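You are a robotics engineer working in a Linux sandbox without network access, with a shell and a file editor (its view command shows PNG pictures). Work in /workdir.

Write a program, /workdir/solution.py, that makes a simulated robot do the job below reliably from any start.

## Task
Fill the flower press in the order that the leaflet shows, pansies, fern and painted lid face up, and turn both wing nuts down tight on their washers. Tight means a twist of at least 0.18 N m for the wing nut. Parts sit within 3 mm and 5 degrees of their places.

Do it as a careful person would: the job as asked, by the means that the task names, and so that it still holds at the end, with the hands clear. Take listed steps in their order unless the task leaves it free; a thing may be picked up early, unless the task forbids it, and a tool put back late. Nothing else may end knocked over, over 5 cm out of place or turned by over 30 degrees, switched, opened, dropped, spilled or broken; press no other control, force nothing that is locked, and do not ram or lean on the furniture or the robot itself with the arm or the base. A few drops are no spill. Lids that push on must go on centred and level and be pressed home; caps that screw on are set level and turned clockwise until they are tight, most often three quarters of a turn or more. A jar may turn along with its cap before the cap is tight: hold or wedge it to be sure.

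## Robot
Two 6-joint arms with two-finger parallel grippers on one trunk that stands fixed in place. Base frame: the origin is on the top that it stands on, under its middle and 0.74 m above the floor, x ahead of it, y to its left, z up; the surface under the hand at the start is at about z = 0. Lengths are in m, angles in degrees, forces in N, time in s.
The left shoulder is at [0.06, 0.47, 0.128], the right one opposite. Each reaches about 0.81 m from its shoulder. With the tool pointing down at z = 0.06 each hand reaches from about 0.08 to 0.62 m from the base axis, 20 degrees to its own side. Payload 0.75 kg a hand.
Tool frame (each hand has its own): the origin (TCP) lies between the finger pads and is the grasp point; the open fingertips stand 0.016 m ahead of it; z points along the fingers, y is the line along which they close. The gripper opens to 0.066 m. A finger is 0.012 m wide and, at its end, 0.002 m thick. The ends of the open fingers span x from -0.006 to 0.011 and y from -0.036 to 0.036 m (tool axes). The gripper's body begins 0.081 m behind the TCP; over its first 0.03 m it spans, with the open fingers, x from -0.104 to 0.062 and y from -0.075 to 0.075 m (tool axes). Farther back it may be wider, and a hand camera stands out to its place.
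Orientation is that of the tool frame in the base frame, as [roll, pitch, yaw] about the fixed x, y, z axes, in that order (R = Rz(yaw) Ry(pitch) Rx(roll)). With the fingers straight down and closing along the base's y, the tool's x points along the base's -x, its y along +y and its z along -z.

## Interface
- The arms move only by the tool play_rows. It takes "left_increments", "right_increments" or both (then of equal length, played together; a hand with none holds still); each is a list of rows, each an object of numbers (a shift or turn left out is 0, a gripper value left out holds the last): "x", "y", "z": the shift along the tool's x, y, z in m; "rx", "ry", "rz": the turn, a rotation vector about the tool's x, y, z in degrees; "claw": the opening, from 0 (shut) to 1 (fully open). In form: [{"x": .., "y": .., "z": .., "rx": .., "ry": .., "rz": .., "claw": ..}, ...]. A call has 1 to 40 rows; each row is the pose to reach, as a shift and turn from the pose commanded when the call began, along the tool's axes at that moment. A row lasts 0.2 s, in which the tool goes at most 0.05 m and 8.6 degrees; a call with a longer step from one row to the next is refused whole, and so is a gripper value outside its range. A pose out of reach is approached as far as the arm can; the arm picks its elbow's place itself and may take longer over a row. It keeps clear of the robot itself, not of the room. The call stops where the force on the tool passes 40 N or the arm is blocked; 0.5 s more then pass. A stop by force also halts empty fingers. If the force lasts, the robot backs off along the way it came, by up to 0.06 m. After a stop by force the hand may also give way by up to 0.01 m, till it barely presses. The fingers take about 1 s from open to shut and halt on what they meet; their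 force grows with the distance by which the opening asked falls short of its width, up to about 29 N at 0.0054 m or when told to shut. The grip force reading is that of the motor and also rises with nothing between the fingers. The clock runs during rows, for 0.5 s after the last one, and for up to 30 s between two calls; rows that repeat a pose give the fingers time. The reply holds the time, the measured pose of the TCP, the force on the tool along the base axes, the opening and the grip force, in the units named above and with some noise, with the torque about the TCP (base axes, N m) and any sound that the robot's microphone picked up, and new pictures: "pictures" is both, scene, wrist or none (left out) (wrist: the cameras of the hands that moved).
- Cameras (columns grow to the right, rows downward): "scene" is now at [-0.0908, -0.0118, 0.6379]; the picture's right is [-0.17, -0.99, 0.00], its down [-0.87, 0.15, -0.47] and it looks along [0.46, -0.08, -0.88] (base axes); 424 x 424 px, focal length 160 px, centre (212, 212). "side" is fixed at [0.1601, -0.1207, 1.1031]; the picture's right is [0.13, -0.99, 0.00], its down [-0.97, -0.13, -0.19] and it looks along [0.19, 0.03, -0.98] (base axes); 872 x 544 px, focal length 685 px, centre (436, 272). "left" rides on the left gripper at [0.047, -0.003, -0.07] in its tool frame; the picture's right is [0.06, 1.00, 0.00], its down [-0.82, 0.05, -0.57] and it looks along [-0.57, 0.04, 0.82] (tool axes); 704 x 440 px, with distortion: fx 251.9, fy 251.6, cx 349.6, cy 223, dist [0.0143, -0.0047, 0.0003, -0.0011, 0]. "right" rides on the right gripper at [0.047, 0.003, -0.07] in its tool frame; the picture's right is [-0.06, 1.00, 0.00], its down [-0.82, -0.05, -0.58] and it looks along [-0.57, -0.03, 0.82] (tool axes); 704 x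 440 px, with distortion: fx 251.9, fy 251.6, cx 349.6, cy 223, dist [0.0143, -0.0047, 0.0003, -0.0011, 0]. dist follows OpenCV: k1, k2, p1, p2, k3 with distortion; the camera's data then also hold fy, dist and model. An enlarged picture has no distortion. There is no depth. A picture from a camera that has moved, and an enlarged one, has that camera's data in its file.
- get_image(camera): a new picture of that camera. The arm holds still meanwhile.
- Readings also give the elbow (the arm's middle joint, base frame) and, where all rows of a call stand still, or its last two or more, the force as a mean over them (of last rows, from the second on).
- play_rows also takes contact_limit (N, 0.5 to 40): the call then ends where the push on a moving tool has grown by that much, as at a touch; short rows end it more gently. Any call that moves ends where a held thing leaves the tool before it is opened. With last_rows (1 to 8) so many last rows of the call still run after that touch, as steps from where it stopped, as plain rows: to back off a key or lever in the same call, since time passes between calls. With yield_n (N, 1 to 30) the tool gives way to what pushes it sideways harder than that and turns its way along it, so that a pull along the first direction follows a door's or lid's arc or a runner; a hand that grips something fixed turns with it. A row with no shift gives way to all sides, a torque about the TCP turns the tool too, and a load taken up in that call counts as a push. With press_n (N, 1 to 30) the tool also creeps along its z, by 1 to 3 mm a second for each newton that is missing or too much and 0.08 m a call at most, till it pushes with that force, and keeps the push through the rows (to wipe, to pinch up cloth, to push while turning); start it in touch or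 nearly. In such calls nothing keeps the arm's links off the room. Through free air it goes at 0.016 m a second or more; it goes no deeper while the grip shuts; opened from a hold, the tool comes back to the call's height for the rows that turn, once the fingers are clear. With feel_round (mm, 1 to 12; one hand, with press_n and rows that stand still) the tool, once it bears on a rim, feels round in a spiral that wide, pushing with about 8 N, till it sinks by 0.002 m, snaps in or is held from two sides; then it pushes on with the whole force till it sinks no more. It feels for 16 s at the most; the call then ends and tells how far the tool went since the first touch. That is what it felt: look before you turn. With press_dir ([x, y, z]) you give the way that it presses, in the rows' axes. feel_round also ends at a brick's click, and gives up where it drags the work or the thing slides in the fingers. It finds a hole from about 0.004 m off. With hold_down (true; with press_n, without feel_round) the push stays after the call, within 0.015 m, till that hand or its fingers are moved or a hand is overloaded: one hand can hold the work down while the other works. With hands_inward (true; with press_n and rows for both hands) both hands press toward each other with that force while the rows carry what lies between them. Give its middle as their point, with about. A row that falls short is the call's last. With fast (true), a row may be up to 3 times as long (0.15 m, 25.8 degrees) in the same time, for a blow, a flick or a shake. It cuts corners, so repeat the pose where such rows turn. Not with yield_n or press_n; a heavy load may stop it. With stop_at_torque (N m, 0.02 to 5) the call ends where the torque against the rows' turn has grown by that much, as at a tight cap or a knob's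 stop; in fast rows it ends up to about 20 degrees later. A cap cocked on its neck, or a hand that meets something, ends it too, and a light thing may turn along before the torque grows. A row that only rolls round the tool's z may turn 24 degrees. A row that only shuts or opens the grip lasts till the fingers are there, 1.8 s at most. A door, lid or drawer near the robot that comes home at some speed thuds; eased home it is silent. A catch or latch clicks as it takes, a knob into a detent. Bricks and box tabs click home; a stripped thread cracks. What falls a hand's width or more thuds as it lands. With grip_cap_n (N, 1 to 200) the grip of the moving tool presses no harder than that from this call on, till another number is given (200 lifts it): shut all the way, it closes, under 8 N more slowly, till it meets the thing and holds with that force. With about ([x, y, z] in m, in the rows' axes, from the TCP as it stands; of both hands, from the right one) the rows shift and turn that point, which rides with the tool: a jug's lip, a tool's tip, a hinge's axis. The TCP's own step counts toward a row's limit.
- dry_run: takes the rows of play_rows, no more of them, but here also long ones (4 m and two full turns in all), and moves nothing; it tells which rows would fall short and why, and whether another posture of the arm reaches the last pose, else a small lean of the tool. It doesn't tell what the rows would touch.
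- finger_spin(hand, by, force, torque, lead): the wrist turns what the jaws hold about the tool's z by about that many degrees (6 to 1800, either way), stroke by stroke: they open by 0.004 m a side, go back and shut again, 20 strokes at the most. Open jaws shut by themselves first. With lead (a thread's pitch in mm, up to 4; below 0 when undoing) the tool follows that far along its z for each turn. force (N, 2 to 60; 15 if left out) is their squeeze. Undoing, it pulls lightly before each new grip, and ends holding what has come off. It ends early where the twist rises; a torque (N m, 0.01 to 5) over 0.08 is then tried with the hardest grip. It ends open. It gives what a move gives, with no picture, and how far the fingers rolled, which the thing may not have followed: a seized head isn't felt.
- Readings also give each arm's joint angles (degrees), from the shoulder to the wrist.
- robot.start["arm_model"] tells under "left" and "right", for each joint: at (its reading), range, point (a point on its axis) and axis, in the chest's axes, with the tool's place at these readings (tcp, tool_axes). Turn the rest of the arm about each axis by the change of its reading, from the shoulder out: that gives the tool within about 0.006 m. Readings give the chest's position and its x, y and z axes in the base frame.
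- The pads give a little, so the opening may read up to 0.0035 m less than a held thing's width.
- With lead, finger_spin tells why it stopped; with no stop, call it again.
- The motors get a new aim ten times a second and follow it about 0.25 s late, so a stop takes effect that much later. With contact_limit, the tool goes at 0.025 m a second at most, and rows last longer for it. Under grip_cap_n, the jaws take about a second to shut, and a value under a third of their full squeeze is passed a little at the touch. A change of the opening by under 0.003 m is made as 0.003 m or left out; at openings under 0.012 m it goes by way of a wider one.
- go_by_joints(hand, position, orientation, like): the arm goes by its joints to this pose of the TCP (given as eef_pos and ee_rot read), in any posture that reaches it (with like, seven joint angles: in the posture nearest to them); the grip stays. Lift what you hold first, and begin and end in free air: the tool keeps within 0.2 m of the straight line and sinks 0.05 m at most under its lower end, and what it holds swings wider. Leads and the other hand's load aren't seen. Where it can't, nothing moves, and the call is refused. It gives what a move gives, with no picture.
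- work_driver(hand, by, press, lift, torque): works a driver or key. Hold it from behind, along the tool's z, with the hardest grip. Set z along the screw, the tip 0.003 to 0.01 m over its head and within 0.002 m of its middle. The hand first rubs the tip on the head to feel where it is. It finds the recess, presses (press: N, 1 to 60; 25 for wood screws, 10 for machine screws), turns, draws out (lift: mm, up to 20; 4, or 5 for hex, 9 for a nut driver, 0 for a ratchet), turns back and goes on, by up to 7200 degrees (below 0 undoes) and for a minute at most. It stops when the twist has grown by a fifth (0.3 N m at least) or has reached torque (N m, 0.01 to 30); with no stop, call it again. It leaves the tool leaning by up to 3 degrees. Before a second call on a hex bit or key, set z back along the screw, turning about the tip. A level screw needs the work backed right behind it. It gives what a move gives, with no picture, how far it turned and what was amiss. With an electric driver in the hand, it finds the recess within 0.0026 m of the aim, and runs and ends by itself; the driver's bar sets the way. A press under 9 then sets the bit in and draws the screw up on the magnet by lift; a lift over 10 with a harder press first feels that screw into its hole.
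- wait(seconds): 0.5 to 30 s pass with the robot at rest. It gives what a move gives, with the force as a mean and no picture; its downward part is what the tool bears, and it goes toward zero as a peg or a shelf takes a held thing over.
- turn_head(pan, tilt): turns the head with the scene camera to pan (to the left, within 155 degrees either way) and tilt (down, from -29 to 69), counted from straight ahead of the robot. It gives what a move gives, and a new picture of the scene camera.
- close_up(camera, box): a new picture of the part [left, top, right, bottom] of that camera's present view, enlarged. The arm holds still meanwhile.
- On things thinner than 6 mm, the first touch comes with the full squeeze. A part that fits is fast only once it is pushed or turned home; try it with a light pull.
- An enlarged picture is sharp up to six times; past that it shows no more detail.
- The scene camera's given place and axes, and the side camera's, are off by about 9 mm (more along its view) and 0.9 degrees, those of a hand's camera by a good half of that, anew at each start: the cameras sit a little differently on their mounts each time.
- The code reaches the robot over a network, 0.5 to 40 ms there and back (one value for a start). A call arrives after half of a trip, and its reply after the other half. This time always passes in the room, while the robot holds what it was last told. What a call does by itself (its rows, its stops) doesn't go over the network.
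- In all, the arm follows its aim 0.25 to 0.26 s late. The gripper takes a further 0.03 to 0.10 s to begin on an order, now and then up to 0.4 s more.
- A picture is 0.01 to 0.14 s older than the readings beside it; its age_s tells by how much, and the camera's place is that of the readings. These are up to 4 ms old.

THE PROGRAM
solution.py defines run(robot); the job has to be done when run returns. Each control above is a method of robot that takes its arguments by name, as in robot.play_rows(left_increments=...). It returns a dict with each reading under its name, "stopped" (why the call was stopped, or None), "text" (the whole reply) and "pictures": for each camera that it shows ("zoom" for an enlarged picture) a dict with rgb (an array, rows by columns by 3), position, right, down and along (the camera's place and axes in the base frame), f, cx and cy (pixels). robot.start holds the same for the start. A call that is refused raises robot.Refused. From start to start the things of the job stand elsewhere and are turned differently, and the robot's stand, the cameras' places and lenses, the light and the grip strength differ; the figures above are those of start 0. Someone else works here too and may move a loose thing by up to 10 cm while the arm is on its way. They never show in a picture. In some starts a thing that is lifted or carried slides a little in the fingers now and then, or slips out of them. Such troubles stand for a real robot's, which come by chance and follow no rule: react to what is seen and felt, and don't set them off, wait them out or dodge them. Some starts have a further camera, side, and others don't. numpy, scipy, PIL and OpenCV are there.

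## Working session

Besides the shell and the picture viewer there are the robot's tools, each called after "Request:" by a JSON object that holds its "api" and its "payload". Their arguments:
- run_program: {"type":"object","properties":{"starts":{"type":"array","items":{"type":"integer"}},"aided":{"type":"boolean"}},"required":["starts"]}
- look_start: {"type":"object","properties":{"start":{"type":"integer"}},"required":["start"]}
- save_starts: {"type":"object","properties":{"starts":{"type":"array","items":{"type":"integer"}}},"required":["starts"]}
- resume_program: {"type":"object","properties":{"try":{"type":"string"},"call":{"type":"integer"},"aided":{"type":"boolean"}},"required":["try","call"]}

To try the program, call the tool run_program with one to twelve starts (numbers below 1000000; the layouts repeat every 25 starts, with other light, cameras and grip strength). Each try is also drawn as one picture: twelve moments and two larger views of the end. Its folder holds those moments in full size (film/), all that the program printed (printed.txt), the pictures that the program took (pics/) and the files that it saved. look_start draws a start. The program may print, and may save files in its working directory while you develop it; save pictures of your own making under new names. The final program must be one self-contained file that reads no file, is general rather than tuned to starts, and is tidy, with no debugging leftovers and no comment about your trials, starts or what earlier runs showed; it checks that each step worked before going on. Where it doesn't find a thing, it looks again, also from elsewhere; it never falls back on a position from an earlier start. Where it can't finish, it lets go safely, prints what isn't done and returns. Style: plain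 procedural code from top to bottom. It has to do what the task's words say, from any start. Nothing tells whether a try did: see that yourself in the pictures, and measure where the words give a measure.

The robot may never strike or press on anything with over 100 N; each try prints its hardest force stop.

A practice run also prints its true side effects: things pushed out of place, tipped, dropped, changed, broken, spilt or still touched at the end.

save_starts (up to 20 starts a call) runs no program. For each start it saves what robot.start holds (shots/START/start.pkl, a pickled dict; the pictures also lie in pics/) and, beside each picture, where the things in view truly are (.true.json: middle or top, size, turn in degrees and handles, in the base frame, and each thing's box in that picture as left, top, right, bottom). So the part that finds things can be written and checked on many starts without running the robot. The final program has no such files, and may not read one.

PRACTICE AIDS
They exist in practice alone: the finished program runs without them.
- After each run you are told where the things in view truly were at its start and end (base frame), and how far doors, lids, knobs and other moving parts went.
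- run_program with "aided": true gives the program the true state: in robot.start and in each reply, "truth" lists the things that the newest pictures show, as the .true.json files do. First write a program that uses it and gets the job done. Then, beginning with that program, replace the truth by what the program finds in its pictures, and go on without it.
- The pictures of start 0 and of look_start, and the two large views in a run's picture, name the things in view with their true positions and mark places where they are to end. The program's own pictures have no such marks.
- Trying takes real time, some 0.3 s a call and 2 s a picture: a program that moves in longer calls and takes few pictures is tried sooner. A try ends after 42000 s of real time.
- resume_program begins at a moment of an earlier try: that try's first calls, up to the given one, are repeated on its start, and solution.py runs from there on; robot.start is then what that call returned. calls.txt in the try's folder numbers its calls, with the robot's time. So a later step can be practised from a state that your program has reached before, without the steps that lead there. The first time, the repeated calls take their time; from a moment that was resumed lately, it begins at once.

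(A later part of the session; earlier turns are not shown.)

```bash
cd /workdir && cat src/p3_hands.py
```

```text
# ---------------------------------------------------------------- looking round

def get_bearings(w):
    for arm in w["arms"]:
        park(w, arm)
    if not any(arm["calibrated"] for arm in w["arms"]):
        find_board(w)
    for arm in w["arms"]:
        if not arm["calibrated"]:
            calibrate_hand(w, arm)
            park(w, arm)


def survey(w):
    """With the arms out of the way, picture the board and note where it is bare."""
    halves = [block((-0.2, 0.2), (-0.02 * side, 0.46 * side), (0, 0.05)) for side in (1, -1)]
    w["views"] = [study(head_picture(w, corners), w["head"]) for corners in halves]
    cells = level_grid((0, 0), BOARD + 0.01, 0.003, MAT)
    left, right = (sample(view["colours"]["mat"], project(view, cells)) > 0.5 for view in w["views"])
    inner = (abs(cells[..., :2]) < BOARD - 0.012).all(-1)
    taken = ~np.where(cells[..., 1] > 0, left, right) & inner
    taken = grow(ndimage.binary_opening(taken, np.ones((2, 2))), 1)
    w["maps"] = dict(cells=cells, room=ndimage.distance_transform_edt(~taken) * 0.003,
                     tops=cells[::2, ::2][taken[::2, ::2]] + 0.02 * UP)


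def see(w, arm):
    """A picture from one hand, less the fingers of both."""
    view = study(look(w, arm), arm)
    poses = [hand_pose(w, each) for each in w["arms"]]
    return without(view, [p + solid @ R.T for each, (p, R) in zip(w["arms"], poses) for solid in finger_solids(each["gap"])])


def rated(w, things):
    """The things that are likely enough, the surest first; one that was missed before counts less."""
    things = [dict(thing, score=thing["score"] - 0.15 * sum(kind == thing["kind"] and norm(p - thing["p"]) < 0.02 for kind, p in w["missed"]))
              for thing in things]
    return sorted([thing for thing in things if thing["score"] > 0.58], key=lambda thing: -thing["score"])


def stud_solids(w):
    """The studs, each with what sits on it."""
    sizes = [(0.02, 0.092) if "nut" in fitted else (0.012, 0.072) if "washer" in fitted else (0.004, 0.06) for fitted in w["fitted"].values()]
    return [on_press(w, STUD * side, 0) + solid for side, (radius, top) in zip(w["fitted"], sizes)
            for solid in (disc(0.004, (stack_top(w), STUD_TIP)), disc(radius, (stack_top(w), max(top, stack_top(w)))))]


def in_view(w, kind, views):
    """The loose parts of a kind that these views show, or the press itself."""
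    if kind in STAGES:
        return rated(w, [thing for thing in scan(views, kind, MAT) if (abs(thing["p"][:2]) < BOARD).all()])
    press, views = w["press"], [without(view, stud_solids(w)) for view in views]
    beside = scan([without(view, placed_solids(press["kind"], press["p"], press["R"])) for view in views], kind, MAT if kind == "nut" else RISER)
    return rated(w, [thing for thing in beside if apart(thing, press) > 0.03] + on_the_lid(w, kind, views))


def on_the_lid(w, kind, views):
    """Washers or nuts that have fallen onto the filled press."""
    if is_plate(kind) or w["press"]["kind"] != FILLED:
        return []
    found = [thing for view in views for thing in measure(view, kind, on_press(w, 0, stack_top(w)), 0.1)]
    return distinct([thing for thing in found if thing["score"] > 0.65 and floor_of(w, thing) > MAT])


def locate(w, kind):
    """The loose parts of a kind. Where the head shows none, the hands look from several places."""
    found = in_view(w, kind, w["views"])
    for x, y, yaw in ((-0.2, 0.2, 0), (-0.1, 0.3, 90), (-0.02, 0.24, 150)):
        if not found:
            views = []
            for arm in w["arms"]:
                move(w, arm, np.array([x, arm["side"] * y, 0.2]), tool_down(-arm["side"] * yaw * RAD), speed=0.2)
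                views.append(see(w, arm))
                park(w, arm)
            found = in_view(w, kind, views)
    if not found:
        raise Setback(f"no camera shows the {kind}")
    #D say('located', kind, [('%.2f' % t['score'], middle_of(t)[:2] * 1000) for t in found[:4]])
    return found


def stack_top(w):
    return MAT + PARTS[w["press"]["kind"]]["height"]


def on_press(w, x, height):
    """The point at x along the press and at a height over the floor of the board's frame."""
    return np.r_[(w["press"]["p"] + x * w["press"]["R"][:, 0])[:2], height]


def floor_at(w, points):
    """The height of what lies under these points: the press, the board or the table."""
    over_press = (abs((points - w["press"]["p"]) @ w["press"]["R"])[..., :2] < (0.095, 0.027)).all(-1)
    return np.where(over_press, stack_top(w), MAT * (abs(points[..., :2]) < BOARD).all(-1))


def floor_of(w, thing):
    return MAT if is_plate(thing["kind"]) else float(floor_at(w, middle_of(thing)))


# ---------------------------------------------------------------- room for the hand

# Boxes that hold the hand above its fingertips, as lowest and highest corner in the tool frame.
HAND_BOXES = np.array([[[-0.025, -0.078, -0.102], [0.028, 0.078, -0.07]], [[0.03, -0.015, -0.1], [0.066, 0.015, -0.068]],
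                       [[-0.115, -0.03, -0.145], [-0.04, 0.03, -0.094]], [[-0.04, -0.03, -0.2], [0.03, 0.03, -0.1]]])
STUD_TIP = MAT + STUD_TOP


def clearance(w, p, R, gap):
    """The least distance of the hand, but for its fingertips, from the board and what stands on it."""
    fingers = [[[-half, min(side * gap / 2, side * (gap / 2 + thick)), z - 0.03], [half + 0.004, max(side * gap / 2, side * (gap / 2 + thick)), z]]
               for side in (-1, 1) for z, half, thick in ((-0.012, 0.022, 0.02), (-0.042, 0.03, 0.024))]
    boxes = np.r_[HAND_BOXES, fingers]
    studs = [on_press(w, x, z) for x in (-STUD, STUD) for z in np.arange(STUD_TIP, 0.03, -0.005)]
    lid = w["press"]["p"] + block(np.linspace(-0.095, 0.095, 20), (-0.025, 0, 0.025), [stack_top(w) - MAT]) @ w["press"]["R"].T
    points = (np.r_[w["maps"]["tops"], studs, lid] - p) @ R
    points = points[norm(points) < 0.23]
    outside = np.maximum(boxes[:, None, 0] - points, points - boxes[:, None, 1])
    lowest = min((p + block(*box.T) @ R.T)[:, 2].min() for box in boxes)
    return min(lowest - MAT, np.min(norm(np.maximum(outside, 0)) + np.minimum(outside.max(-1), 0), initial=1))


def is_blocked(w, feet, floor):
    """Whether fingertips at these points would meet a step or a stud before they reach that floor."""
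    return floor_at(w, feet).max() > floor or min(norm((feet - on_press(w, x, 0))[:, :2]).min() for x in (-STUD, STUD)) < 0.006


def held_pose(w, arm):
    p, R = hand_pose(w, arm)
    return p + R @ arm["held"]["p"], R @ arm["held"]["R"]


def tool_pose(arm, p, R):
    """The pose of the tool that gives the held part this pose."""
    axes = R @ arm["held"]["R"].T
    return p - axes @ arm["held"]["p"], axes


def hang(arm, R):
    """How far the fingers and what they hold reach below the grasp point, with the tool turned to R."""
    solids = finger_solids(arm["gap"])
    if arm["held"]:
        solids += placed_solids(arm["held"]["kind"], arm["held"]["p"], arm["held"]["R"])
    return -(np.concatenate(solids) @ R[2]).min()


def free_height(w, arm, R):
    """The height at which the hand and its load pass over all that stands on the board."""
    if arm["held"] and arm["held"]["kind"] in STAGES:
        return 0.06 + hang(arm, R)
    return STUD_TIP + 0.015 + 0.01 * any("nut" in fitted for fitted in w["fitted"].values()) + hang(arm, R)


def lift_clear(w, arm):
    rise(w, arm, free_height(w, arm, hand_pose(w, arm)[1]))


def lean_to_reach(w, arm, p, R):
    origin, axes = w["board"]
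    outward = p - axes.T @ (arm["shoulder"] - origin)
    axis = np.cross(outward, UP) / norm(outward[:2])
    leaned = [turn(angle * RAD * axis) @ R for angle in range(0, 31, 2)]
    return next((option for option in leaned if ease(w, arm, p, option) > -2 * RAD), R)


def travel(w, arm, p, R):
    """Rise, then cross the board to above a pose."""
    lift_clear(w, arm)
    above = np.r_[p[:2], max(p[2], free_height(w, arm, R))]
    move(w, arm, above, lean_to_reach(w, arm, above, R), speed=0.12 if arm["held"] else 0.2)


# ---------------------------------------------------------------- taking and setting down

# The grip on each kind, the place on the pads that meets it, and how far from its middle a layer is taken.
SQUEEZE = dict(card=14, felt=14, pansies=14, fern=14, lid=20, washer=22, nut=15)
PAD = np.array([0.003, 0, TIP])
OFF_MIDDLE = 0.035

# A lying nut is taken with the hand leaning one way (upright where there is no room), and stood up with it leaning the other way.
TAKING_LEANS = {-18: 0, 24: 0.1, -2: 0.8, 2: 0.8}
STANDING_LEANS = (50, -42)

# Washers and standing nuts are taken upright, or, much less gladly, leaning clear of what they lie next to.
CLEARING_LEANS = {0: 0, -22: 0.88, 22: 0.88}

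# Lines across a nut that the fingers can close on: through its hub, from tip to tip, and from edge to edge of one wing.
HUB_SIDES = np.array([[-HUB, 0, 0.005], [HUB, 0, 0.005]])
WING_TIPS = np.array([[0, -0.0176, 0.0151], [0, 0.0176, 0.0151]])
ONE_WING = np.array([[0, 0.0066, 0.0124], [0, 0.0148, 0.0084]])


def is_lying(thing):
    return thing["kind"] == "nut" and tilt_of(thing["R"]) > 30 * RAD


def grips_on_lying_nut(nut, floor):
    """A nut that rests on both wings is taken by their tips. One that rests on its hub would roll out of that grip: it is taken by one wing."""
    p, R, grips = nut["p"], nut["R"], []
    for lean, dislike in TAKING_LEANS.items():
        if tilt_of(R) > 103 * RAD:
            ways = [(WING_TIPS, -0.002, 0)]
        else:
            ways = [(ONE_WING * [1, side, 1], 0.005, 0.6 * (side * R[2, 1] < -8 * RAD)) for side in (1, -1)]
        for span, along, mark in ways:
            ends = p + span @ R.T
            outward = np.cross(ends[1] - ends[0], UP)
            A = tool_down(heading(outward * (outward @ R[:, 2])) + np.pi * (lean > 0), lean * RAD)
            pad = PAD - [np.sign(lean) * (along + 0.003 * (abs(lean) < 10)), 0, 0]
            grips.append((np.r_[ends.mean(0)[:2], floor] - A @ pad, A, span, min(mark + dislike, 0.9)))
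    return grips


def grips_on(w, arm, thing):
    """Ways to grip a part: the tool's pose, the line across the part that the fingers close on, and a mark against the less liked."""
    kind, p, R, floor = thing["kind"], thing["p"], thing["R"], floor_of(w, thing)
    across = np.outer((-0.5, 0.5), [0, PARTS[kind]["width"], 0])
    if is_lying(thing):
        grips = grips_on_lying_nut(thing, floor)
    elif kind == "nut":
        ways = [(R @ tool_down(yaw * RAD, lean * RAD), yaw % 180, mark) for yaw in range(0, 360, 90) for lean, mark in CLEARING_LEANS.items()]
        grips = [(p + 0.001 * UP - A @ PAD, A, HUB_SIDES, mark) if by_hub else (p + 0.015 * UP - A @ (PAD - 0.01 * UP), A, WING_TIPS, 0.9)
                 for A, by_hub, mark in ways]
    elif kind == "washer":
        ways = [(tool_down(yaw * RAD, lean * RAD), mark) for yaw in range(0, 360, 15) for lean, mark in CLEARING_LEANS.items()]
        grips = [(p - 0.002 * UP - A @ PAD, A, across @ A.T @ R, max(mark, 0.1 * abs(A[1, 0]))) for A, mark in ways]
    elif kind in STAGES:
        ways = [(R @ tool_down(yaw, lean * RAD), x, 8 * abs(x) + abs(lean) / 100) for yaw in (0, np.pi)
                for x in (-0.025, 0, 0.025) for lean in (-16, -8, 0, 8, 16)]
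        grips = [(p + R @ [x, 0, 0.005] - A @ PAD, A, across + [x, 0, 0], mark) for A, x, mark in ways]
    else:
        depth = 0.002 if tilt_of(R) < 0.1 * RAD else 0.007
        ways = [(R @ tool_down(yaw), -np.cos(yaw) * x, 10 * abs(x - OFF_MIDDLE)) for yaw in (0, np.pi) for x in (0.015, OFF_MIDDLE, 0.06)]
        grips = [(p + R @ [x, 0, -depth] - A @ PAD, A, across + [x, 0, 0], mark + 0.3 * (arm["side"] * A[0, 0] < 0 and kind in PRINTS))
                 for A, x, mark in ways]
    ways = []
    for place, A, span, mark in grips:
        width = norm(span[1] - span[0])
        lowest = (block((-0.002, 0.008), (-width / 2, width / 2), [TIP]) @ A[2]).min()
        ways.append(dict(p=np.r_[place[:2], max(place[2], floor - lowest)], R=A, span=span, mark=mark, width=width, opening=min(width + 0.014, OPENING)))
    return ways


def best_grip(w, arm, thing, view=None):
    """The grip that the arm reaches with most room to spare, with its merit: under 0 if none will do."""
    view = view or w["views"][int(thing["p"][1] < 0)]
    grips = grips_on(w, arm, thing)
    for grip in grips:
        p, R, gap = grip["p"], grip["R"], grip["opening"]
        grip["merit"] = ease(w, arm, p, R) / (12 * RAD) + 0.5
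        if grip["merit"] > 0:
            feet = p + block((-0.002, 0.003, 0.008), np.outer((-1, 1), gap / 2 + np.array([-0.003, 0, 0.003])).ravel(), [TIP]) @ R.T
            pixels = project(view, feet)[None]
            own = silhouette(view, placed_solids(thing["kind"], thing["p"], thing["R"]))
            crowded = (sample(view["seen"] & ~own, pixels) * (1 - sample(view["colours"]["mat"], pixels))).mean()
            grip["merit"] = min(grip["merit"], clearance(w, p, R, gap) / 0.008, 1.5) * max(1 - 2 * crowded, 0.2) * (1 - grip["mark"])
            if not is_plate(thing["kind"]) and is_blocked(w, feet, floor_of(w, thing)):
                grip["merit"] = -1
    return max(grips, key=lambda grip: grip["merit"])


def ease_of_taking(w, thing):
    return max(best_grip(w, arm, thing)["merit"] for arm in w["arms"])


def best_arm(w, thing):
    merit, arm = max(((best_grip(w, arm, thing)["merit"], arm) for arm in w["arms"]), key=lambda pair: pair[0])
    if merit < 0:
        raise Setback(f"neither hand can grip the {thing['kind']} where it lies")
    return arm


def snap_to_rest(thing, floor):
    """A part that is seen level and near its floor or the board's risers lies exactly so."""
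    if tilt_of(thing["R"]) < 3 * RAD:
        for level in (floor, RISER):
            if abs(thing["p"][2] - level) < 0.003:
                return dict(thing, p=np.r_[thing["p"][:2], level], R=rot_z(heading(thing["R"][:, 0])))
    return thing


def look_closer(w, arm, thing, half):
    """Find a part again in the hand's camera."""
    view, found, floor = see(w, arm), [], floor_of(w, thing)
    if thing["kind"] not in STAGES:
        view = without(view, stud_solids(w))
    for level in [floor] if thing["kind"] == "nut" or floor != MAT else [thing["p"][2], MAT, RISER, RISER + 0.008]:
        if not any(t["score"] > 0.85 for t in found):
            found += [t for t in measure(view, thing["kind"], np.r_[middle_of(thing)[:2], level], half) if t["score"] > 0.55]
    if not found:
        w["missed"].append((thing["kind"], thing["p"]))
        raise Setback(f"the hand's camera does not show the {thing['kind']} where it was seen before")
    thing = max(found, key=lambda t: t["score"] - 3 * norm(middle_of(t) - middle_of(thing)))
    rested = snap_to_rest(thing, floor)
    if rested is not thing:
        p, R, _ = fit_outline(view, thing["kind"], rested["p"], rested["R"], freedom(x=0.002, yaw=3), 0.002)
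        thing = dict(thing, p=p, R=R)
    #D say('closer', thing['kind'], '%.2f' % thing['score'], middle_of(thing) * 1000, 'tilt %.0f' % (tilt_of(thing['R']) / RAD), 'roll %.0f' % (np.arcsin(thing['R'][2, 1]) / RAD), trs(w, thing['kind'], near=thing['p']))
    return thing, view


def take(w, arm, thing):
    """Look at a part from far and from near, grip it and make sure that it is held."""
    kind = thing["kind"]
    grip = best_grip(w, arm, thing)
    set_fingers(w, arm, OPENING)
    travel(w, arm, grip["p"], tool_down(heading(-grip["R"][:, 0])))
    thing, view = look_closer(w, arm, thing, 0.06)
    grip = best_grip(w, arm, thing, view)
    if grip["merit"] < 0:
        raise Setback(f"the {arm['name']} hand has no room to grip the {kind}")
    p, R, hover = grip["p"], grip["R"], (PARTS[kind]["height"] + 0.008) * UP
    travel(w, arm, p, R)
    set_fingers(w, arm, grip["opening"])
    move(w, arm, p + hover, lean_to_reach(w, arm, p + hover, R), speed=0.1)
    thing, _ = look_closer(w, arm, thing, 0.012)
    grip = min(grips_on(w, arm, thing), key=lambda grip: norm(grip["p"] - p) + 0.1 * norm(turn_vector(grip["R"] @ R.T)))
    settle(w, arm, grip["p"], grip["R"], min(hover[2] / 2 + 0.003, 0.016), within=0.0012 if is_plate(kind) else 0.0007)
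    dip(w, arm, grip["p"][2] - 0.001 * is_lying(thing))
    set_fingers(w, arm, 0, 25 if grip["span"] is HUB_SIDES else SQUEEZE.get(kind, 25))
    #D say('gripped', hs(w, arm), 'miss', (hand_pose(w, arm)[0] - grip['p']) * 1000, 'merit', grip['mark'])
    if abs(arm["gap"] - grip["width"] + 0.001) > 0.0035:
        raise Setback(f"the fingers shut to {arm['gap'] * 1000:.0f} mm, not on the {kind}")

    # Shutting centres the part between the fingers and squares it with them.
    p, R = hand_pose(w, arm)
    ends = (thing["p"] + grip["span"] @ thing["R"].T - p) @ R
    across = (ends[1] - ends[0]) / grip["width"]
    axes = turn(np.cross(across, [0, np.sign(across[1]), 0])) @ R.T @ thing["R"]
    pivot = grip["span"].mean(0)
    arm["held"] = dict(kind=kind, p=ends.mean(0) * [1, 0, 1] - axes @ pivot, R=axes, pivot=pivot, gap=arm["gap"], origin=thing)


def measure_hold(w, arm, view):
    """See how the part sits in the fingers now. Gives how far that is from how it sat before."""
    held, (p, R) = arm["held"], hand_pose(w, arm)
    kind, before = held["kind"], held_pose(w, arm)
    upright_nut = kind == "nut" and not is_lying(held["origin"])
    if is_plate(kind):
        play_room = [0.004, 0.001, 0.003, RAD, 6 * RAD, RAD]
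    elif is_lying(held["origin"]):
        play_room = [0.003, 0.001, 0.0015, 4 * RAD, 4 * RAD, 4 * RAD]
    else:
        play_room = [0.003, 0.001, 0.006, 0, 0, 3 * RAD]
        view = dict(view, seen=view["seen"] | grow(silhouette(view, placed_solids(kind, *before)), 6))
    free = np.kron(np.eye(2), R) * play_room
    swinging, lever = free.copy(), before[1] @ held["pivot"]
    for k, angle in enumerate((8 if kind == "nut" else 1, 6)):
        swinging[:, 3 + k] = np.r_[np.cross(lever, R[:, k]), R[:, k]] * angle * RAD
    place, axes, share = fit_outline(view, kind, *before, free, 0.002)
    if upright_nut:
        place, axes, share = fit_outline(view, kind, place, axes, swinging, 0.0015)
    if kind == "washer" and abs((place - before[0]) @ R[:, 2]) < 0.002:
        # The picture tells little of a washer's depth in the fingers: unless it has clearly slid, it is as deep as before.
        place, axes, share = fit_outline(view, kind, *before, free * [1, 1, 0.12, 1, 1, 1], 0.002)
    #D say('first %.2f' % share)
    if share < 0.8:
        # It may have slid along the pads, or swung about the line between them.
        fits = [(place, axes, share, -0.05)]
        for angle in (-12, -4, 0, 4, 12) if is_plate(kind) else (-22, -8, 0, 8, 22):
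            swing = turn(R[:, 1] * angle * RAD)
            fits += [(*fit_outline(view, kind, before[0] + lever - swing @ lever + R @ [x, 0, z], swing @ before[1], swinging, 0.0035), abs(angle) / 250)
                     for x in (-0.006, 0, 0.006) for z in (0, 0.003)]
        place, axes, share, _ = max(fits, key=lambda fit: fit[2] - fit[3])
    if share < (0.65 if upright_nut else 0.4):
        raise Setback(f"the {kind} is not seen sitting right between the fingers")
    moved = norm(np.concatenate(placed_solids(kind, place, axes)) - np.concatenate(placed_solids(kind, *before))).max()
    held.update(p=R.T @ (place - p), R=R.T @ axes)
    #D say('hold %.2f moved %.1f' % (share, moved * 1000), held['p'] * 1000, 'z', held['R'][:2, 2] / RAD, 'at', place * 1000, 'tilt', axes[:2, 2] / RAD, trs(w, kind, near=place))
    return moved


def let_go(w, arm):
    arm["held"] = None
    set_fingers(w, arm, min(arm["gap"] + 0.014, OPENING))
    lift_clear(w, arm)


def set_down(w, arm, p, R, floor=MAT):
    """Stand the held part on the board or its risers, with the tool above p and turned to R."""
    travel(w, arm, p, R)
    settle(w, arm, np.r_[p[:2], floor + hang(arm, R)], R, 0.01, within=0.002, tries=3)
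    standing_up = arm["held"]["kind"] == "nut" and tilt_of(R @ arm["held"]["R"]) < 45 * RAD
    dip(w, arm, floor + hang(arm, R) + (0.001 if standing_up else -0.0005))
    #D say('down', hs(w, arm))
    let_go(w, arm)


def put_back(w, arm):
    held = arm["held"]
    thing = held["origin"]
    if held["kind"] == "washer":
        # However it has swung between the fingers, it comes to lie flat when their tips meet the bare board.
        held.update(p=PAD, R=tool_down(0).T)
        return set_aside(w, arm, thing["p"], arm, work_place(w))
    set_down(w, arm, *tool_pose(arm, thing["p"], thing["R"]), floor=floor_of(w, thing) if thing["kind"] == "nut" else thing["p"][2])


def set_aside(w, arm, near, taker, keep_off=None):
    """Set the held part down on bare board within the taker's reach, as near to a point as there is room.

    A nut is stood on its foot; if the hand cannot turn it that far at once, it is laid on its side for a second go.
    """
    held, maps = arm["held"], w["maps"]
    if held["kind"] == "nut" and abs(held["R"][2, 2]) < 0.85:
        slant = turn([np.clip(np.arcsin(held["R"][1, 2]), -14 * RAD, 14 * RAD), 0, 0])
        leaned = [tool_down(0, lean * RAD) for lean in np.linspace(0, STANDING_LEANS[int(held["R"][0, 2] > 0)], 26)]
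        axes = slant @ leaned[-1]
        if tilt_of(axes @ held["R"]) > 36 * RAD:
            axes = min(leaned, key=lambda A: abs(tilt_of(A @ held["R"]) - 89 * RAD))
        options = [rot_z(yaw * RAD) @ axes for yaw in range(0, 360, 20)]
    else:
        options = [rot_z(yaw * RAD) @ held["R"].T for yaw in range(0, 360, 45)]
    radius = PARTS[held["kind"]]["width"] / 2 + 0.018
    usable = (maps["room"] > radius) & (abs(maps["cells"][..., :2]) < BOARD - radius).all(-1)
    spots = maps["cells"][::3, ::3][usable[::3, ::3]]
    for spot in spots[np.argsort(norm(spots[:, :2] - near[:2]))]:
        if ease(w, taker, spot + 0.05 * UP, tool_down(0)) < 2 * RAD:
            continue
        choices = []
        for R in options:
            thing = dict(kind=held["kind"], p=spot, R=rot_z(heading((R @ held["R"])[:, 0])))
            p = np.r_[(spot - R @ held["p"])[:2], MAT + hang(arm, R)]
            cells = (spine(thing)[None, :, :2] - maps["cells"][0, 0, :2]) / 0.003
            if (ease(w, arm, p, R) > 0 and sample(maps["room"] * usable, cells).min() > radius
                    and (not keep_off or apart(thing, keep_off) > radius + 0.045)):
                choices.append((min(ease(w, arm, p, R) / (20 * RAD), clearance(w, p, R, arm["gap"] + 0.012) / 0.015), p, R))
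        merit, p, R = max(choices, key=lambda choice: choice[0], default=(0, None, None))
        if merit > 0.3:
            return set_down(w, arm, p, R)
    raise Setback(f"there is no room to set the {held['kind']} down")
```

```bash
cd /workdir && cat src/p4_task.py
```

```text
# ---------------------------------------------------------------- the work place

def work_place(w):
    """Where the press is to stand: along the near edge of the board, between the two arms unless it has to make way."""
    return dict(w["press"], p=np.array([-0.145, w["making way"] - w["board"][0][1], MAT]), R=rot_z(np.pi / 2))


def find_press(w):
    """Place the press, with its x axis toward the stud of the left arm."""
    press = w["press"]
    found = in_view(w, press["kind"], w["views"])
    unsure, w["press in doubt"] = "p" not in press or w["press in doubt"], False
    if unsure and not found:
        found = locate(w, press["kind"])
    if found:
        seen = dict(press, p=np.r_[found[0]["p"][:2], MAT], R=rot_z(heading(found[0]["R"][:, 0]) % np.pi))
        if unsure or norm(spine(seen) - spine(press)).max() > 0.008:
            press.update(seen)
    #D say('press', ['%.2f' % t['score'] for t in found], press['p'] * 1000, '%.1f' % (heading(press['R'][:, 0]) / RAD), trs(w, 'base'))


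def is_at_work_place(w):
    press, goal = w["press"], work_place(w)
    ends = [on_press(w, STUD * side, MAT) - goal["p"] - goal["R"] @ [STUD * side, 0, 0] for side in (1, -1)]
    reach = [ease(w, arm, on_press(w, STUD * arm["side"], STUD_TIP + 0.04), tool_down(0)) for arm in w["arms"]]
    return norm(np.array(ends)).max() < 0.03 and min(reach) > 2 * RAD and abs(press["p"][0]) < BOARD[0] - 0.025


def is_in_the_way(w, thing):
    return apart(thing, work_place(w)) < PARTS[thing["kind"]]["width"] / 2 + (0.055 if thing["kind"] == "nut" else 0.036)


def shift_part(w, thing, taker=None):
    """Move a part out of the work place and toward the arm that is to take it; a nut is stood up on the way."""
    arm = taker if taker and best_grip(w, taker, thing)["merit"] > 0.35 else best_arm(w, thing)
    taker, goal = taker or arm, work_place(w)
    take(w, arm, thing)
    rise(w, arm, floor_of(w, thing) + 0.047)
    measure_hold(w, arm, see(w, arm))
    near = goal["p"] + [0.015, 0.22 * taker["side"], 0] if thing["kind"] == "nut" else thing["p"]
    set_aside(w, arm, near, taker, goal if arm is taker else None)


def is_ready_for(w, arm, thing):
    return not is_lying(thing) and best_grip(w, arm, thing)["merit"] > 0.2


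def ready_a_nut(w):
    """Stand one more nut up beside the work place, on the side of the arm that will need it. Gives whether one needed that."""
    takers = [arm for arm in w["arms"] if "nut" not in w["fitted"][arm["side"]]]
    nuts = sorted(in_view(w, "nut", w["views"])[:len(takers)], key=lambda nut: -nut["p"][1])
    #D say('nuts', [('%.2f' % t['score'], middle_of(t)[:2] * 1000, round(tilt_of(t['R']) / RAD)) for t in nuts])
    if len(nuts) < len(takers):
        takers = [max(takers, key=lambda arm: best_grip(w, arm, nut)["merit"]) for nut in nuts]
    waiting = [(nut, arm) for nut, arm in zip(nuts, takers)
               if is_in_the_way(w, nut) or (not is_ready_for(w, arm, nut) and ease_of_taking(w, nut) > 0.35)]
    if waiting:
        shift_part(w, *max(waiting, key=lambda pair: best_grip(w, pair[1], pair[0])["merit"]))
    return bool(waiting)


def move_press(w):
    """Clear the work place and stand the press there."""
    if ready_a_nut(w):
        return
    goal = work_place(w)
    if sample(w["maps"]["room"], (spine(goal)[None, :, :2] - w["maps"]["cells"][0, 0, :2]) / 0.003).min() < 0.03:
        for kind in dict.fromkeys(LEAFLET + ["washer"]):
            for thing in in_view(w, kind, w["views"]):
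                if is_in_the_way(w, thing):
                    return shift_part(w, thing)
    arm = w["arms"][int(w["making way"] < 0)] if w["making way"] else best_arm(w, w["press"])
    w["press in doubt"] = True
    take(w, arm, w["press"])
    lift_clear(w, arm)
    measure_hold(w, arm, see(w, arm))
    options = [tool_pose(arm, goal["p"], goal["R"] @ rot_z(yaw)) for yaw in (0, np.pi)]
    if any(w["fitted"].values()):
        options = [min(options, key=lambda pose: norm(turn_vector(pose[1] @ hand_pose(w, arm)[1].T)))]
    set_down(w, arm, *max(options, key=lambda pose: ease(w, arm, *pose)))
    w["press"], w["making way"] = goal, 0


def is_hemmed_in(w, thing):
    """Whether a part lies too close to the press to be gripped. The press is then to make way, and comes back after it."""
    if ease_of_taking(w, thing) > 0.02 or apart(thing, w["press"]) > 0.07 or floor_of(w, thing) > MAT:
        return False
    offset = middle_of(thing)[1] - work_place(w)["p"][1]
    w["making way"] = -np.sign(offset) * max(0.17 - abs(offset), 0.065)
    return True


# ---------------------------------------------------------------- onto the studs

def along_press(w, arm):
    """Tool axes that point down, with the camera looking toward the other arm's end of the press."""
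    return w["press"]["R"] @ tool_down(np.pi * (arm["side"] > 0))


def seat_of(w, arm, kind):
    """Where a part comes to rest on the press."""
    return on_press(w, 0 if is_plate(kind) else STUD * arm["side"], stack_top(w) + PARTS["washer"]["height"] * (kind == "nut"))


def view_press(w, arm, kind):
    """A picture of the press from above the seat of a part."""
    travel(w, arm, on_press(w, arm["side"] * (OFF_MIDDLE if is_plate(kind) else STUD + 0.02), 0), along_press(w, arm))
    return see(w, arm)


def measure_press(w, arm, view):
    """Place the press by its body and, where a layer is to go on, exactly by its two studs."""
    press = w["press"]
    fits = [fit_outline(view, press["kind"], guess, press["R"], freedom(x=0.004, yaw=3), 0.004) for guess in around(press["p"], 0.005)]
    p, R, share = max(fits, key=lambda fit: fit[2])
    #D say('body %.2f' % share, p * 1000, '%.1f' % (heading(R[:, 0]) / RAD), trs(w, 'base'))
    if press["kind"] != FILLED and share > 0.5:
        # A stud's tip can mislead against a pale sheet, so fits near the place that it last had are preferred.
        free, known = freedom(x=0.002, yaw=1), p if press["kind"] == "base" else press["p"]
        fits = [fit_outline(view, "studs", guess, R, free, 0.0015) for guess in p + block(np.linspace(-0.004, 0.004, 5), (-0.002, 0, 0.002), [0]) @ R.T]
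        p, R, _ = max(fits, key=lambda fit: fit[2] - 35 * min(norm(fit[0] - known), 0.0025))
        p, R, share = fit_outline(view, "studs", p, R, free, 0.001)
        #D say('studs %.2f' % share, p * 1000, '%.1f' % (heading(R[:, 0]) / RAD))
    if share < 0.42:
        w["press in doubt"] = True
        raise Setback("the hand's camera does not show the press where it was")
    press.update(p=p, R=R)


def measure_bare_stud(w, arm):
    """Place the arm's stud closely enough for a washer: by its sides, as they show from two directions."""
    press = w["press"]
    for R in (press["R"] @ tool_down(np.pi / 2), along_press(w, arm)):
        stud = on_press(w, STUD * arm["side"], MAT)
        travel(w, arm, stud + R @ [0.07, 0, 0], R)
        other = on_press(w, -STUD * arm["side"], MAT) + disc(0.02, (0.05, 0.09))
        view = without(see(w, arm), placed_solids("washer", *held_pose(w, arm)) + [other])
        across = rot_z(heading(stud - view["p"]))[:, 1]
        fits = [fit_outline(view, "studs", press["p"] + shift * across, press["R"], freedom(x=0.002), 0.0015) for shift in np.linspace(-0.003, 0.003, 5)]
        p, _, share = max(fits, key=lambda fit: fit[2])
        if share < 0.42:
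            raise Setback("the hand's camera does not show the stud")
        press["p"] = press["p"] + across * (across @ (p - press["p"]))
        #D say('studs %.2f' % share, press['p'] * 1000, '%.1f' % (heading(press['R'][:, 0]) / RAD))


def over_studs(w, arm, height):
    """The pose of the tool that has the held part in line with the studs, with its underside at that height."""
    held, R = arm["held"], along_press(w, arm)
    p = np.r_[seat_of(w, arm, held["kind"])[:2], height]
    if held["kind"] == "nut":
        R = turn(np.cross(R @ held["R"][:, 2], UP)) @ R
    if not is_plate(held["kind"]):
        return p - R @ held["p"], R
    return max((tool_pose(arm, p, w["press"]["R"] @ rot_z(yaw)) for yaw in (0, np.pi)), key=lambda pose: pose[1][:, 0] @ R[:, 0])


def bring_over(w, arm):
    """Carry the held part to where the studs show beside it, look, and then line it up just above them."""
    kind = arm["held"]["kind"]
    p, R = over_studs(w, arm, STUD_TIP + 0.012)
    travel(w, arm, p + R @ ([0.02, 0.047 * arm["side"], 0] if is_plate(kind) else [-0.03, 0, 0]), R)
    view = see(w, arm)
    measure_hold(w, arm, view)
    view = without(view, placed_solids(kind, *held_pose(w, arm)))
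    measure_press(w, arm, view)
    if kind == "washer":
        measure_bare_stud(w, arm)
    if kind == "nut":
        w["press"]["p"][:2] += (seated_pose(w, arm, "washer", view)[0] - seat_of(w, arm, "washer"))[:2]
    for _ in range(3):
        travel(w, arm, *over_studs(w, arm, STUD_TIP))
        if measure_hold(w, arm, see(w, arm)) < 0.003:
            if abs(arm["held"]["R"][2, 2]) < np.cos((10 if kind == "washer" else 25) * RAD):
                raise Setback(f"the {kind} sits askew between the fingers")
            p, R = over_studs(w, arm, STUD_TIP - 0.001)
            if settle(w, arm, p, R, 0.007, within=0.0005, lever=0.08 * is_plate(kind), slant=(1.5 if is_plate(kind) else 2.5) * RAD):
                #D say('over', hs(w, arm), held_pose(w, arm)[0] * 1000, '%.1f' % (heading(held_pose(w, arm)[1][:, 0]) / RAD))
                return
    raise Setback(f"the {kind} does not stay in line with the studs")


def goes_on(w, arm, depth):
    """Dip the held part that far below the tips of the studs. Gives whether it went along without shifting in the fingers."""
    dip(w, arm, over_studs(w, arm, STUD_TIP - depth)[0][2])
    #D say('dipped', hs(w, arm), held_pose(w, arm)[0] * 1000, '%.1f' % (heading(held_pose(w, arm)[1][:, 0]) / RAD))
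    return measure_hold(w, arm, see(w, arm)) < 0.0025 and held_pose(w, arm)[0][2] < STUD_TIP - depth + 0.003


def thread_on(w, arm):
    """Pass the held part over the studs and let it go: a layer or washer at its seat, a nut where it meets the thread."""
    kind = arm["held"]["kind"]
    w["in doubt"] = (arm, kind)
    for _ in range(3):
        bring_over(w, arm)
        if (kind != "nut" or goes_on(w, arm, 0.0025)) and goes_on(w, arm, 0.007):
            if kind != "nut":
                p, R = over_studs(w, arm, stack_top(w) + 0.003)
                move(w, arm, np.r_[p[:2], max(p[2], stack_top(w) + 0.001 + TIP)], R, speed=0.04, free=False)
                #D say('slid', hs(w, arm), held_pose(w, arm)[0] * 1000, '%.1f' % (heading(held_pose(w, arm)[1][:, 0]) / RAD))
            return let_go(w, arm)
    raise Setback(f"the {kind} does not go onto the studs")


def seated_pose(w, arm, kind, view):
    """The pose of a part that should be on the studs, at or near its seat."""
    seat, axes = seat_of(w, arm, kind), w["press"]["R"]
    if kind == "nut":
        guesses = [(seat + z * UP, rot_z(yaw * RAD)) for z in (0.0015, 0.0055) for yaw in range(0, 180, 15)]
        fits = [fit_outline(view, kind, p, R, freedom(0.002, 0.003, 0.5, 10), 0.003) for p, R in guesses]
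    else:
        free = freedom(0.003, 0.004, 2, 2) if is_plate(kind) else freedom(0.002, 0.001)
        fits = [fit_outline(view, kind, guess, axes, free, 0.004) for guess in around(seat, 0.003)]
    p, R, share = max(fits, key=lambda fit: fit[2])
    filled = overlap(view, kind, p, R)
    #D say('seated', kind, '%.2f %.2f' % (share, filled), (p - seat) * 1000, R[:2, 2] / RAD, trs(w, kind, near=seat))
    if share + filled > 0.9 and norm((p - seat)[:2]) < 0.006 and -0.002 < (p - seat)[2] < (0.011 if kind == "nut" else 0.002) and tilt_of(R) < 2 * RAD:
        return p, R
    raise Setback(f"the {kind} is not seen in its place on the press")


def check_fitting(w):
    """Look whether the part that was last brought to the press sits on it, and count it if it does."""
    arm, kind = w["in doubt"]
    view = view_press(w, arm, kind)
    w["in doubt"] = None
    if not is_plate(kind):
        measure_press(w, arm, view)
    seated_pose(w, arm, kind, view)
    if is_plate(kind):
        w["press"]["kind"] = STAGES[STAGES.index(w["press"]["kind"]) + 1]
    else:
        w["fitted"][arm["side"]].append(kind)


def add_layer(w):
    found = locate(w, LEAFLET[STAGES.index(w["press"]["kind"])])
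    thing = max(found, key=lambda thing: thing["score"] + 0.5 * min(ease_of_taking(w, thing), 0.6))
    arm = best_arm(w, thing)
    take(w, arm, thing)
    thread_on(w, arm)
    check_fitting(w)


def add_to_stud(w, arm, kind):
    """Put a washer or a nut on the arm's stud, or first move it to where that arm can take it."""
    found = locate(w, kind)[:sum(kind not in fitted for fitted in w["fitted"].values())]
    thing = max(found, key=lambda thing: arm["side"] * thing["p"][1] + (floor_of(w, thing) > MAT))
    if is_hemmed_in(w, thing):
        return
    if not is_ready_for(w, arm, thing):
        return shift_part(w, thing, arm)
    take(w, arm, thing)
    thread_on(w, arm)
    check_fitting(w)


# ---------------------------------------------------------------- turning the nuts

# Height of the grasp point with the fingers beside the wings, and the twist to reach: well over the 0.18 N m asked for.
WING_HEIGHT = 0.0945
TWIST = 0.3


def hold_press(w, arm):
    """Grip the press by the arm's end of its base, leaning out of the other hand's way."""
    set_fingers(w, arm, OPENING)
    measure_press(w, arm, view_press(w, arm, "washer"))
    R = w["press"]["R"] @ tool_down(np.pi * (arm["side"] < 0), -20 * RAD)
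    p = on_press(w, 0.075 * arm["side"], MAT + 0.008) - R @ PAD
    travel(w, arm, p, R)
    settle(w, arm, p + 0.06 * UP, R, 0, within=0.0015, tries=4)
    move(w, arm, p, R, speed=0.04)
    set_fingers(w, arm, 0, 20)
    #D say('holding', hs(w, arm))
    if abs(arm["gap"] - PARTS["base"]["width"]) > 0.004:
        raise Setback(f"the fingers shut to {arm['gap'] * 1000:.0f} mm, not on the press")


def straddle_nut(w, arm):
    """Put the open fingers on both sides of the nut's wings. Gives its place and how far it is above its washer."""
    set_fingers(w, arm, 0.05)
    view = view_press(w, arm, "nut")
    measure_press(w, arm, view)
    p, R = seated_pose(w, arm, "nut", view)
    axes = [tool_down(heading(R[:, 1]) + yaw) for yaw in (0, np.pi)]
    R = min(axes, key=lambda A: wrap(joints_for(w, arm, p, A)[5] - 15 * RAD))
    goal = np.r_[p[:2], WING_HEIGHT] - R @ [0.001, 0, 0]
    travel(w, arm, goal, R)
    settle(w, arm, goal, R, 0, within=0.0008, lever=0)
    #D nutstate(w, arm, 'straddled')
    return goal, p[2] - seat_of(w, arm, "nut")[2]


def stay_at(w, arm, goal):
    """Rolling shakes the arm's joints free of their friction, and the hand may then creep; lead it back."""
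    p, R = hand_pose(w, arm)
    if norm(goal - p) > 0.002:
        #D say('drifted', (goal - p) * 1000)
        settle(w, arm, goal, tool_down(heading(-R[:, 0])), 0, within=0.0015, lever=0, tries=3)


def run_down(w, arm, goal, height):
    """Push the wings round with half-shut fingers, half a turn a stroke, until the nut meets its washer."""
    for _ in range(int(height / 0.0005) + 2):
        set_fingers(w, arm, 0.019)
        if roll(w, arm, 120 * RAD - arm["aim"][5], stop_at_torque=0.1):
            break
        set_fingers(w, arm, 0.048)
        roll(w, arm, -222 * RAD)
        stay_at(w, arm, goal)
    #D nutstate(w, arm, 'run down')


def twist_tight(w, arm, goal):
    """Grip the nut by its hub and turn it in small steps. Gives whether the twist, less the wrist's friction, got high enough."""
    def twist_after(angle):
        stopped = roll(w, arm, angle, step=5 * RAD, stop_at_torque=TWIST + 0.15)
        return stopped, arm["torque"][2]

    roll(w, arm, -9 * RAD)
    friction = np.mean([twist_after(3 * RAD)[1] for _ in range(3)])
    stay_at(w, arm, goal)
    set_fingers(w, arm, 0)
    #D nutstate(w, arm, 'hub friction %.2f' % friction)
    twists = [0]
    while arm["aim"][5] < 160 * RAD and abs(arm["gap"] - 2 * HUB) < 0.004:
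        stopped, twist = twist_after(10 * RAD)
        twists.append(twist - friction)
        if stopped or min(twists[-2:]) > TWIST:
            #D nutstate(w, arm, 'twisted %s' % np.round(twists, 2).tolist())
            return not stopped or "torque" in stopped
    #D nutstate(w, arm, 'not tight %s' % np.round(twists, 2).tolist())
    return False


def screw_down(w, arm):
    helper = next(other for other in w["arms"] if other is not arm)
    hold_press(w, helper)
    tight = False
    for _ in range(8):
        goal, height = straddle_nut(w, arm)
        if height > 0.001:
            run_down(w, arm, goal, height)
        else:
            tight = twist_tight(w, arm, goal)
        let_go(w, arm)
        fix_command(w, arm)
        if tight:
            break
    park(w, arm)
    let_go(w, helper)
    if not tight:
        raise Setback("the nut does not turn down tight")
    w["fitted"][arm["side"]].append("twist")


# ---------------------------------------------------------------- the job

def left_to_do(w):
    """The steps that remain, in their order, each with its words, its function and that function's further arguments."""
    steps = [(f"put on layer {n + 1} ({kind})", add_layer, ()) for n, kind in enumerate(LEAFLET)][STAGES.index(w["press"]["kind"]):]
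    for arm in w["arms"]:
        if "washer" not in w["fitted"][arm["side"]]:
            steps.append((f"put on the {arm['name']} washer", add_to_stud, (arm, "washer")))
    for arm in w["arms"]:
        if "nut" not in w["fitted"][arm["side"]]:
            steps.append((f"put on the {arm['name']} wing nut", add_to_stud, (arm, "nut")))
        if "twist" not in w["fitted"][arm["side"]]:
            steps.append((f"tighten the {arm['name']} wing nut", screw_down, (arm,)))
    if w["fitted"][1].count("twist") < 2:
        steps.append(("make sure that the left wing nut has stayed tight", screw_down, (w["arms"][0],)))
    return steps


def free_hands(w):
    """After a setback, put back what is held and draw both hands clear."""
    for arm in sorted(w["arms"], key=lambda arm: -hand_pose(w, arm)[0][2]):
        if arm["held"] and arm["gap"] > arm["held"]["gap"] - 0.004:
            try:
                lift_clear(w, arm)
                fix_command(w, arm)
                put_back(w, arm)
                w["in doubt"] = None
            except Setback as setback:
                print(f"Setback: {setback}.")
        let_go(w, arm)
        fix_command(w, arm)


def next_step(w):
    get_bearings(w)
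    survey(w)
    find_press(w)
    if w["in doubt"]:
        check_fitting(w)
    elif not is_at_work_place(w):
        move_press(w)
    else:
        _, step, arguments = left_to_do(w)[0]
        step(w, *arguments)


def make_world(robot):
    """All that is known of the robot and the job, in one dictionary."""
    return {"robot": robot, "arms": [make_arm(robot.start, name) for name in ("left", "right")], "board": (np.zeros(3), np.eye(3)),
            "press": dict(kind="base"), "fitted": {1: [], -1: []}, "in doubt": None, "press in doubt": False, "missed": [], "making way": 0}


def do_job(w):
    shaken, idle = False, 0
    while left_to_do(w) and idle < 24:
        remaining = len(left_to_do(w))
        try:
            if shaken:
                free_hands(w)
            shaken = False
            next_step(w)
        except (Setback, w["robot"].Refused) as setback:
            print(f"Setback: {setback}.")
            #D say('SETBACK', setback); w['setbacks'] = w.get('setbacks', 0) + 1
            shaken = True
        idle = 0 if len(left_to_do(w)) < remaining else idle + 1
        #D if not shaken: mark(w, left_to_do(w)[0][0] if left_to_do(w) else 'end')
        #D if w.get('setbacks', 0) >= _MAXSET: break
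    try:
        if shaken:
            free_hands(w)
        for arm in w["arms"]:
            park(w, arm)
    except (Setback, w["robot"].Refused) as setback:
        print(f"Setback: {setback}.")
    for words, _, _ in left_to_do(w):
        print(f"Not done: {words}.")


def run(robot):
    do_job(make_world(robot))
```

```bash
cd /workdir && ls dev && cat dev/off.py dev/pv.py dev/m_drop.py dev/build.py dev/m0.py; ls runs/038_start15 | head -30
```

```text
brief.py
build.py
cal.pkl
debug.py
e1.py
e10.py
e11.py
e2.py
e3.py
e4.py
e5.py
e6.py
e7.py
e8.py
e9.py
ed.py
grid.py
hist.py
hist2.py
kin.py
lagv.py
lastpics.sh
leaf.py
lib0.py
m0.py
m_drop.py
m_nut.py
m_two.py
m_wash.py
mont.py
ns.py
off.py
patch1.py
patch2.py
pv.py
src_028
src_029
src_031
src_035
summ.py
t1.py
t10.py
t11.py
t12.py
t13.py
t14.py
t15.py
t16.py
t17.py
t18.py
t19.py
t2.py
t20.py
t21.py
t22.py
t23.py
t24.py
t25.py
t26.py
t27.py
t28.py
t29.py
t3.py
t30.py
t31.py
t32.py
t33.py
t34.py
t35.py
t36.py
t37.py
t38.py
t39.py
t4.py
t40.py
t41.py
t42.py
t43.py
t44.py
t5.py
t50.py
t51.py
t52.py
t53.py
t54.py
t55.py
t56.py
t57.py
t58.py
t59.py
t6.py
t7.py
t8.py
t9.py
v0.py
"""offline helpers"""
import sys,glob,pickle,zlib,json,os,time,copy
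sys.path.insert(0,'/workdir/dev')
exec(''.join(open(f).read() for f in sorted(glob.glob('/workdir/src/p*.py'))))
from mont import mont
np.set_printoptions(precision=1,suppress=True,linewidth=200)
def load(run):
    L,M=pickle.loads(zlib.decompress(open(f'/workdir/runs/{run}/log.pkl.z','rb').read()))
    files={}
    for f in sorted(glob.glob(f'/workdir/runs/{run}/pics/*.png'),key=lambda f:int(os.path.basename(f).split('_')[0])): files.setdefault(os.path.basename(f)[:-4].split('_')[1],[]).append(f)
    for e in reversed(L):
        for c,p in e[2]['pictures'].items(): p['file']=files[c].pop() if files.get(c) else None
    return L
def raw(e):
    c,p=list(e[2]['pictures'].items())[0]
    return c,make_view(dict(p,rgb=cv2.imread(p['file'])[...,::-1]))
def hview(L,i,refine=True):
    c,v=raw(L[i]); w=copy.deepcopy(L[i][4]); arm=[a for a in w['arms'] if a['name']==c][0]
    v['p'],v['R']=camera_pose(w,arm,arm['q'],arm['errors'])
    placed=refine and (place_by_grid(v,False) or place_by_grid(v,True))
    if placed: learn_from_view(w,arm,arm['q'],placed); v['p'],v['R']=camera_pose(w,arm,arm['q'],arm['errors'])
    p,R=hand_pose(w,arm); v=without(study(v,arm),[p+f@R.T for f in finger_solids(arm['gap'])])
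    return w,arm,v
def board_frame(s):
    T={(t['name'],tuple(t['centre'])):t for f in glob.glob(f'/workdir/shots/{s%25}/pics/*.true.json') for t in json.load(open(f))['things'] if 'centre' in t}.values()
    Ls=np.array(sorted([t['centre'][:2] for t in T if t['name'][:4] in('corr','felt','fern','pans','pain')],key=lambda c:c[1]))
    R=rot_z(-np.arctan(np.polyfit(Ls[:,1],Ls[:,0],1)[0]))
    return np.r_[Ls.mean(0),0]-R[:,0]*0.02,R,list(T)
def rect(v,c,half,res,R=np.eye(3)):
    a,b=np.meshgrid(np.arange(-half,half,res),np.arange(half,-half,-res))
    q=project(v,c+a[...,None]*R[:,0]+b[...,None]*R[:,1]).astype(np.float32)
    return cv2.remap(v['rgb'],q[...,0],q[...,1],cv2.INTER_CUBIC)[...,::-1].copy()

def zview(L,i):
    c,v=raw(L[i]); return study(dict(v,**L[i][4]['head']),{})
def draw(v,things,im=None,k=1):
    im=cv2.resize(v['rgb'][...,::-1],None,fx=k,fy=k,interpolation=cv2.INTER_CUBIC) if im is None else im
    for t in things:
        pts,_=outline(v,t['kind'],t['p'],t['R'])
        for u in (project(v,pts)+.5)*k-.5: cv2.circle(im,tuple(np.round(u).astype(int).tolist()),int(k>2),(0,255,0) if t['kind']!='base' else (0,0,255),-1)
    return im
def truths(L,i,w):
    o,R=w['tb']; return [(t['name'],R.T@(np.array(t['centre'])-o),wrap(t['yaw']*RAD-heading(R[:,0])),t['tilt']) for t in L[i][2].get('truth',[]) if 'centre' in t and 'yaw' in t]
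"""pv.py run base cols width i1 i2 ... : pictures by call number"""
exec(open('dev/off.py').read())
L=load(sys.argv[1]); base=int(sys.argv[2]); ims=[]
for i in sys.argv[5:]:
    k=int(i)-base
    while not L[k][2]['pictures']: k-=1
    im=raw(L[k])[1]['rgb'][...,::-1].copy(); cv2.putText(im,str(k+base),(4,18),0,0.6,(0,255,255),2); ims.append(im)
mont(ims,'pics/a1.png',int(sys.argv[3]),int(sys.argv[4]))

_thread_on = thread_on
def thread_on(w, arm):
    kind = arm["held"]["kind"]; plan = _DROPS.get((kind, arm["side"]))
    if not plan: return _thread_on(w, arm)
    x, y, z, yaw, lean = plan.pop(0); w["in doubt"] = (arm, kind)
    p = w["press"]["p"] * [1, 1, 0] + w["press"]["R"] @ [x, y, z]; R = tool_down(yaw * RAD, lean * RAD)
    travel(w, arm, p, R); move(w, arm, p - R @ arm["held"]["p"], R, speed=0.06); let_go(w, arm)
    say('DROPPED', kind, x, y, z, trs(w, kind, fresh=arm["name"], near=p))
    raise Setback("dropped on purpose")
_MAXSET = 40
_DROPS = {("washer", 1): [(0.035, 0.005, 0.075, -90, 0), (0.13, 0.065, 0.02, -90, 0)], ("washer", -1): [(-0.11, 0.0, 0.09, 90, 0)],
          ("nut", 1): [(0.03, 0, 0.082, -60, 40), (0.14, 0.07, 0.03, -90, 40)], ("nut", -1): [(-0.122, 0.0, 0.07, 90, 35), (-0.05, -0.05, 0.07, 180, 35)]}
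"""build.py main.py [run_folder call]  -> development solution.py"""
import sys,glob,pickle,zlib,base64
src=''.join(open(f).read() for f in sorted(glob.glob('/workdir/src/p*.py')))
src=src.replace('#D ','')
state,base='',0
if len(sys.argv)>2:
    base=int(sys.argv[3]); M=pickle.loads(zlib.decompress(open(f'/workdir/runs/{sys.argv[2]}/log.pkl.z','rb').read()))[1]
    state=base64.b64encode(zlib.compress(M[base])).decode()
open('/workdir/solution.py','w').write(src+open('/workdir/dev/debug.py').read()+''.join(open('/workdir/dev/'+f).read() for f in sys.argv[1].split('+'))+f'\n_BASE={base}\n_STATE={state!r}\n')

calls.txt
dbg.txt
film
film.png
log.pkl.z
pics
printed.txt
solution.py
```

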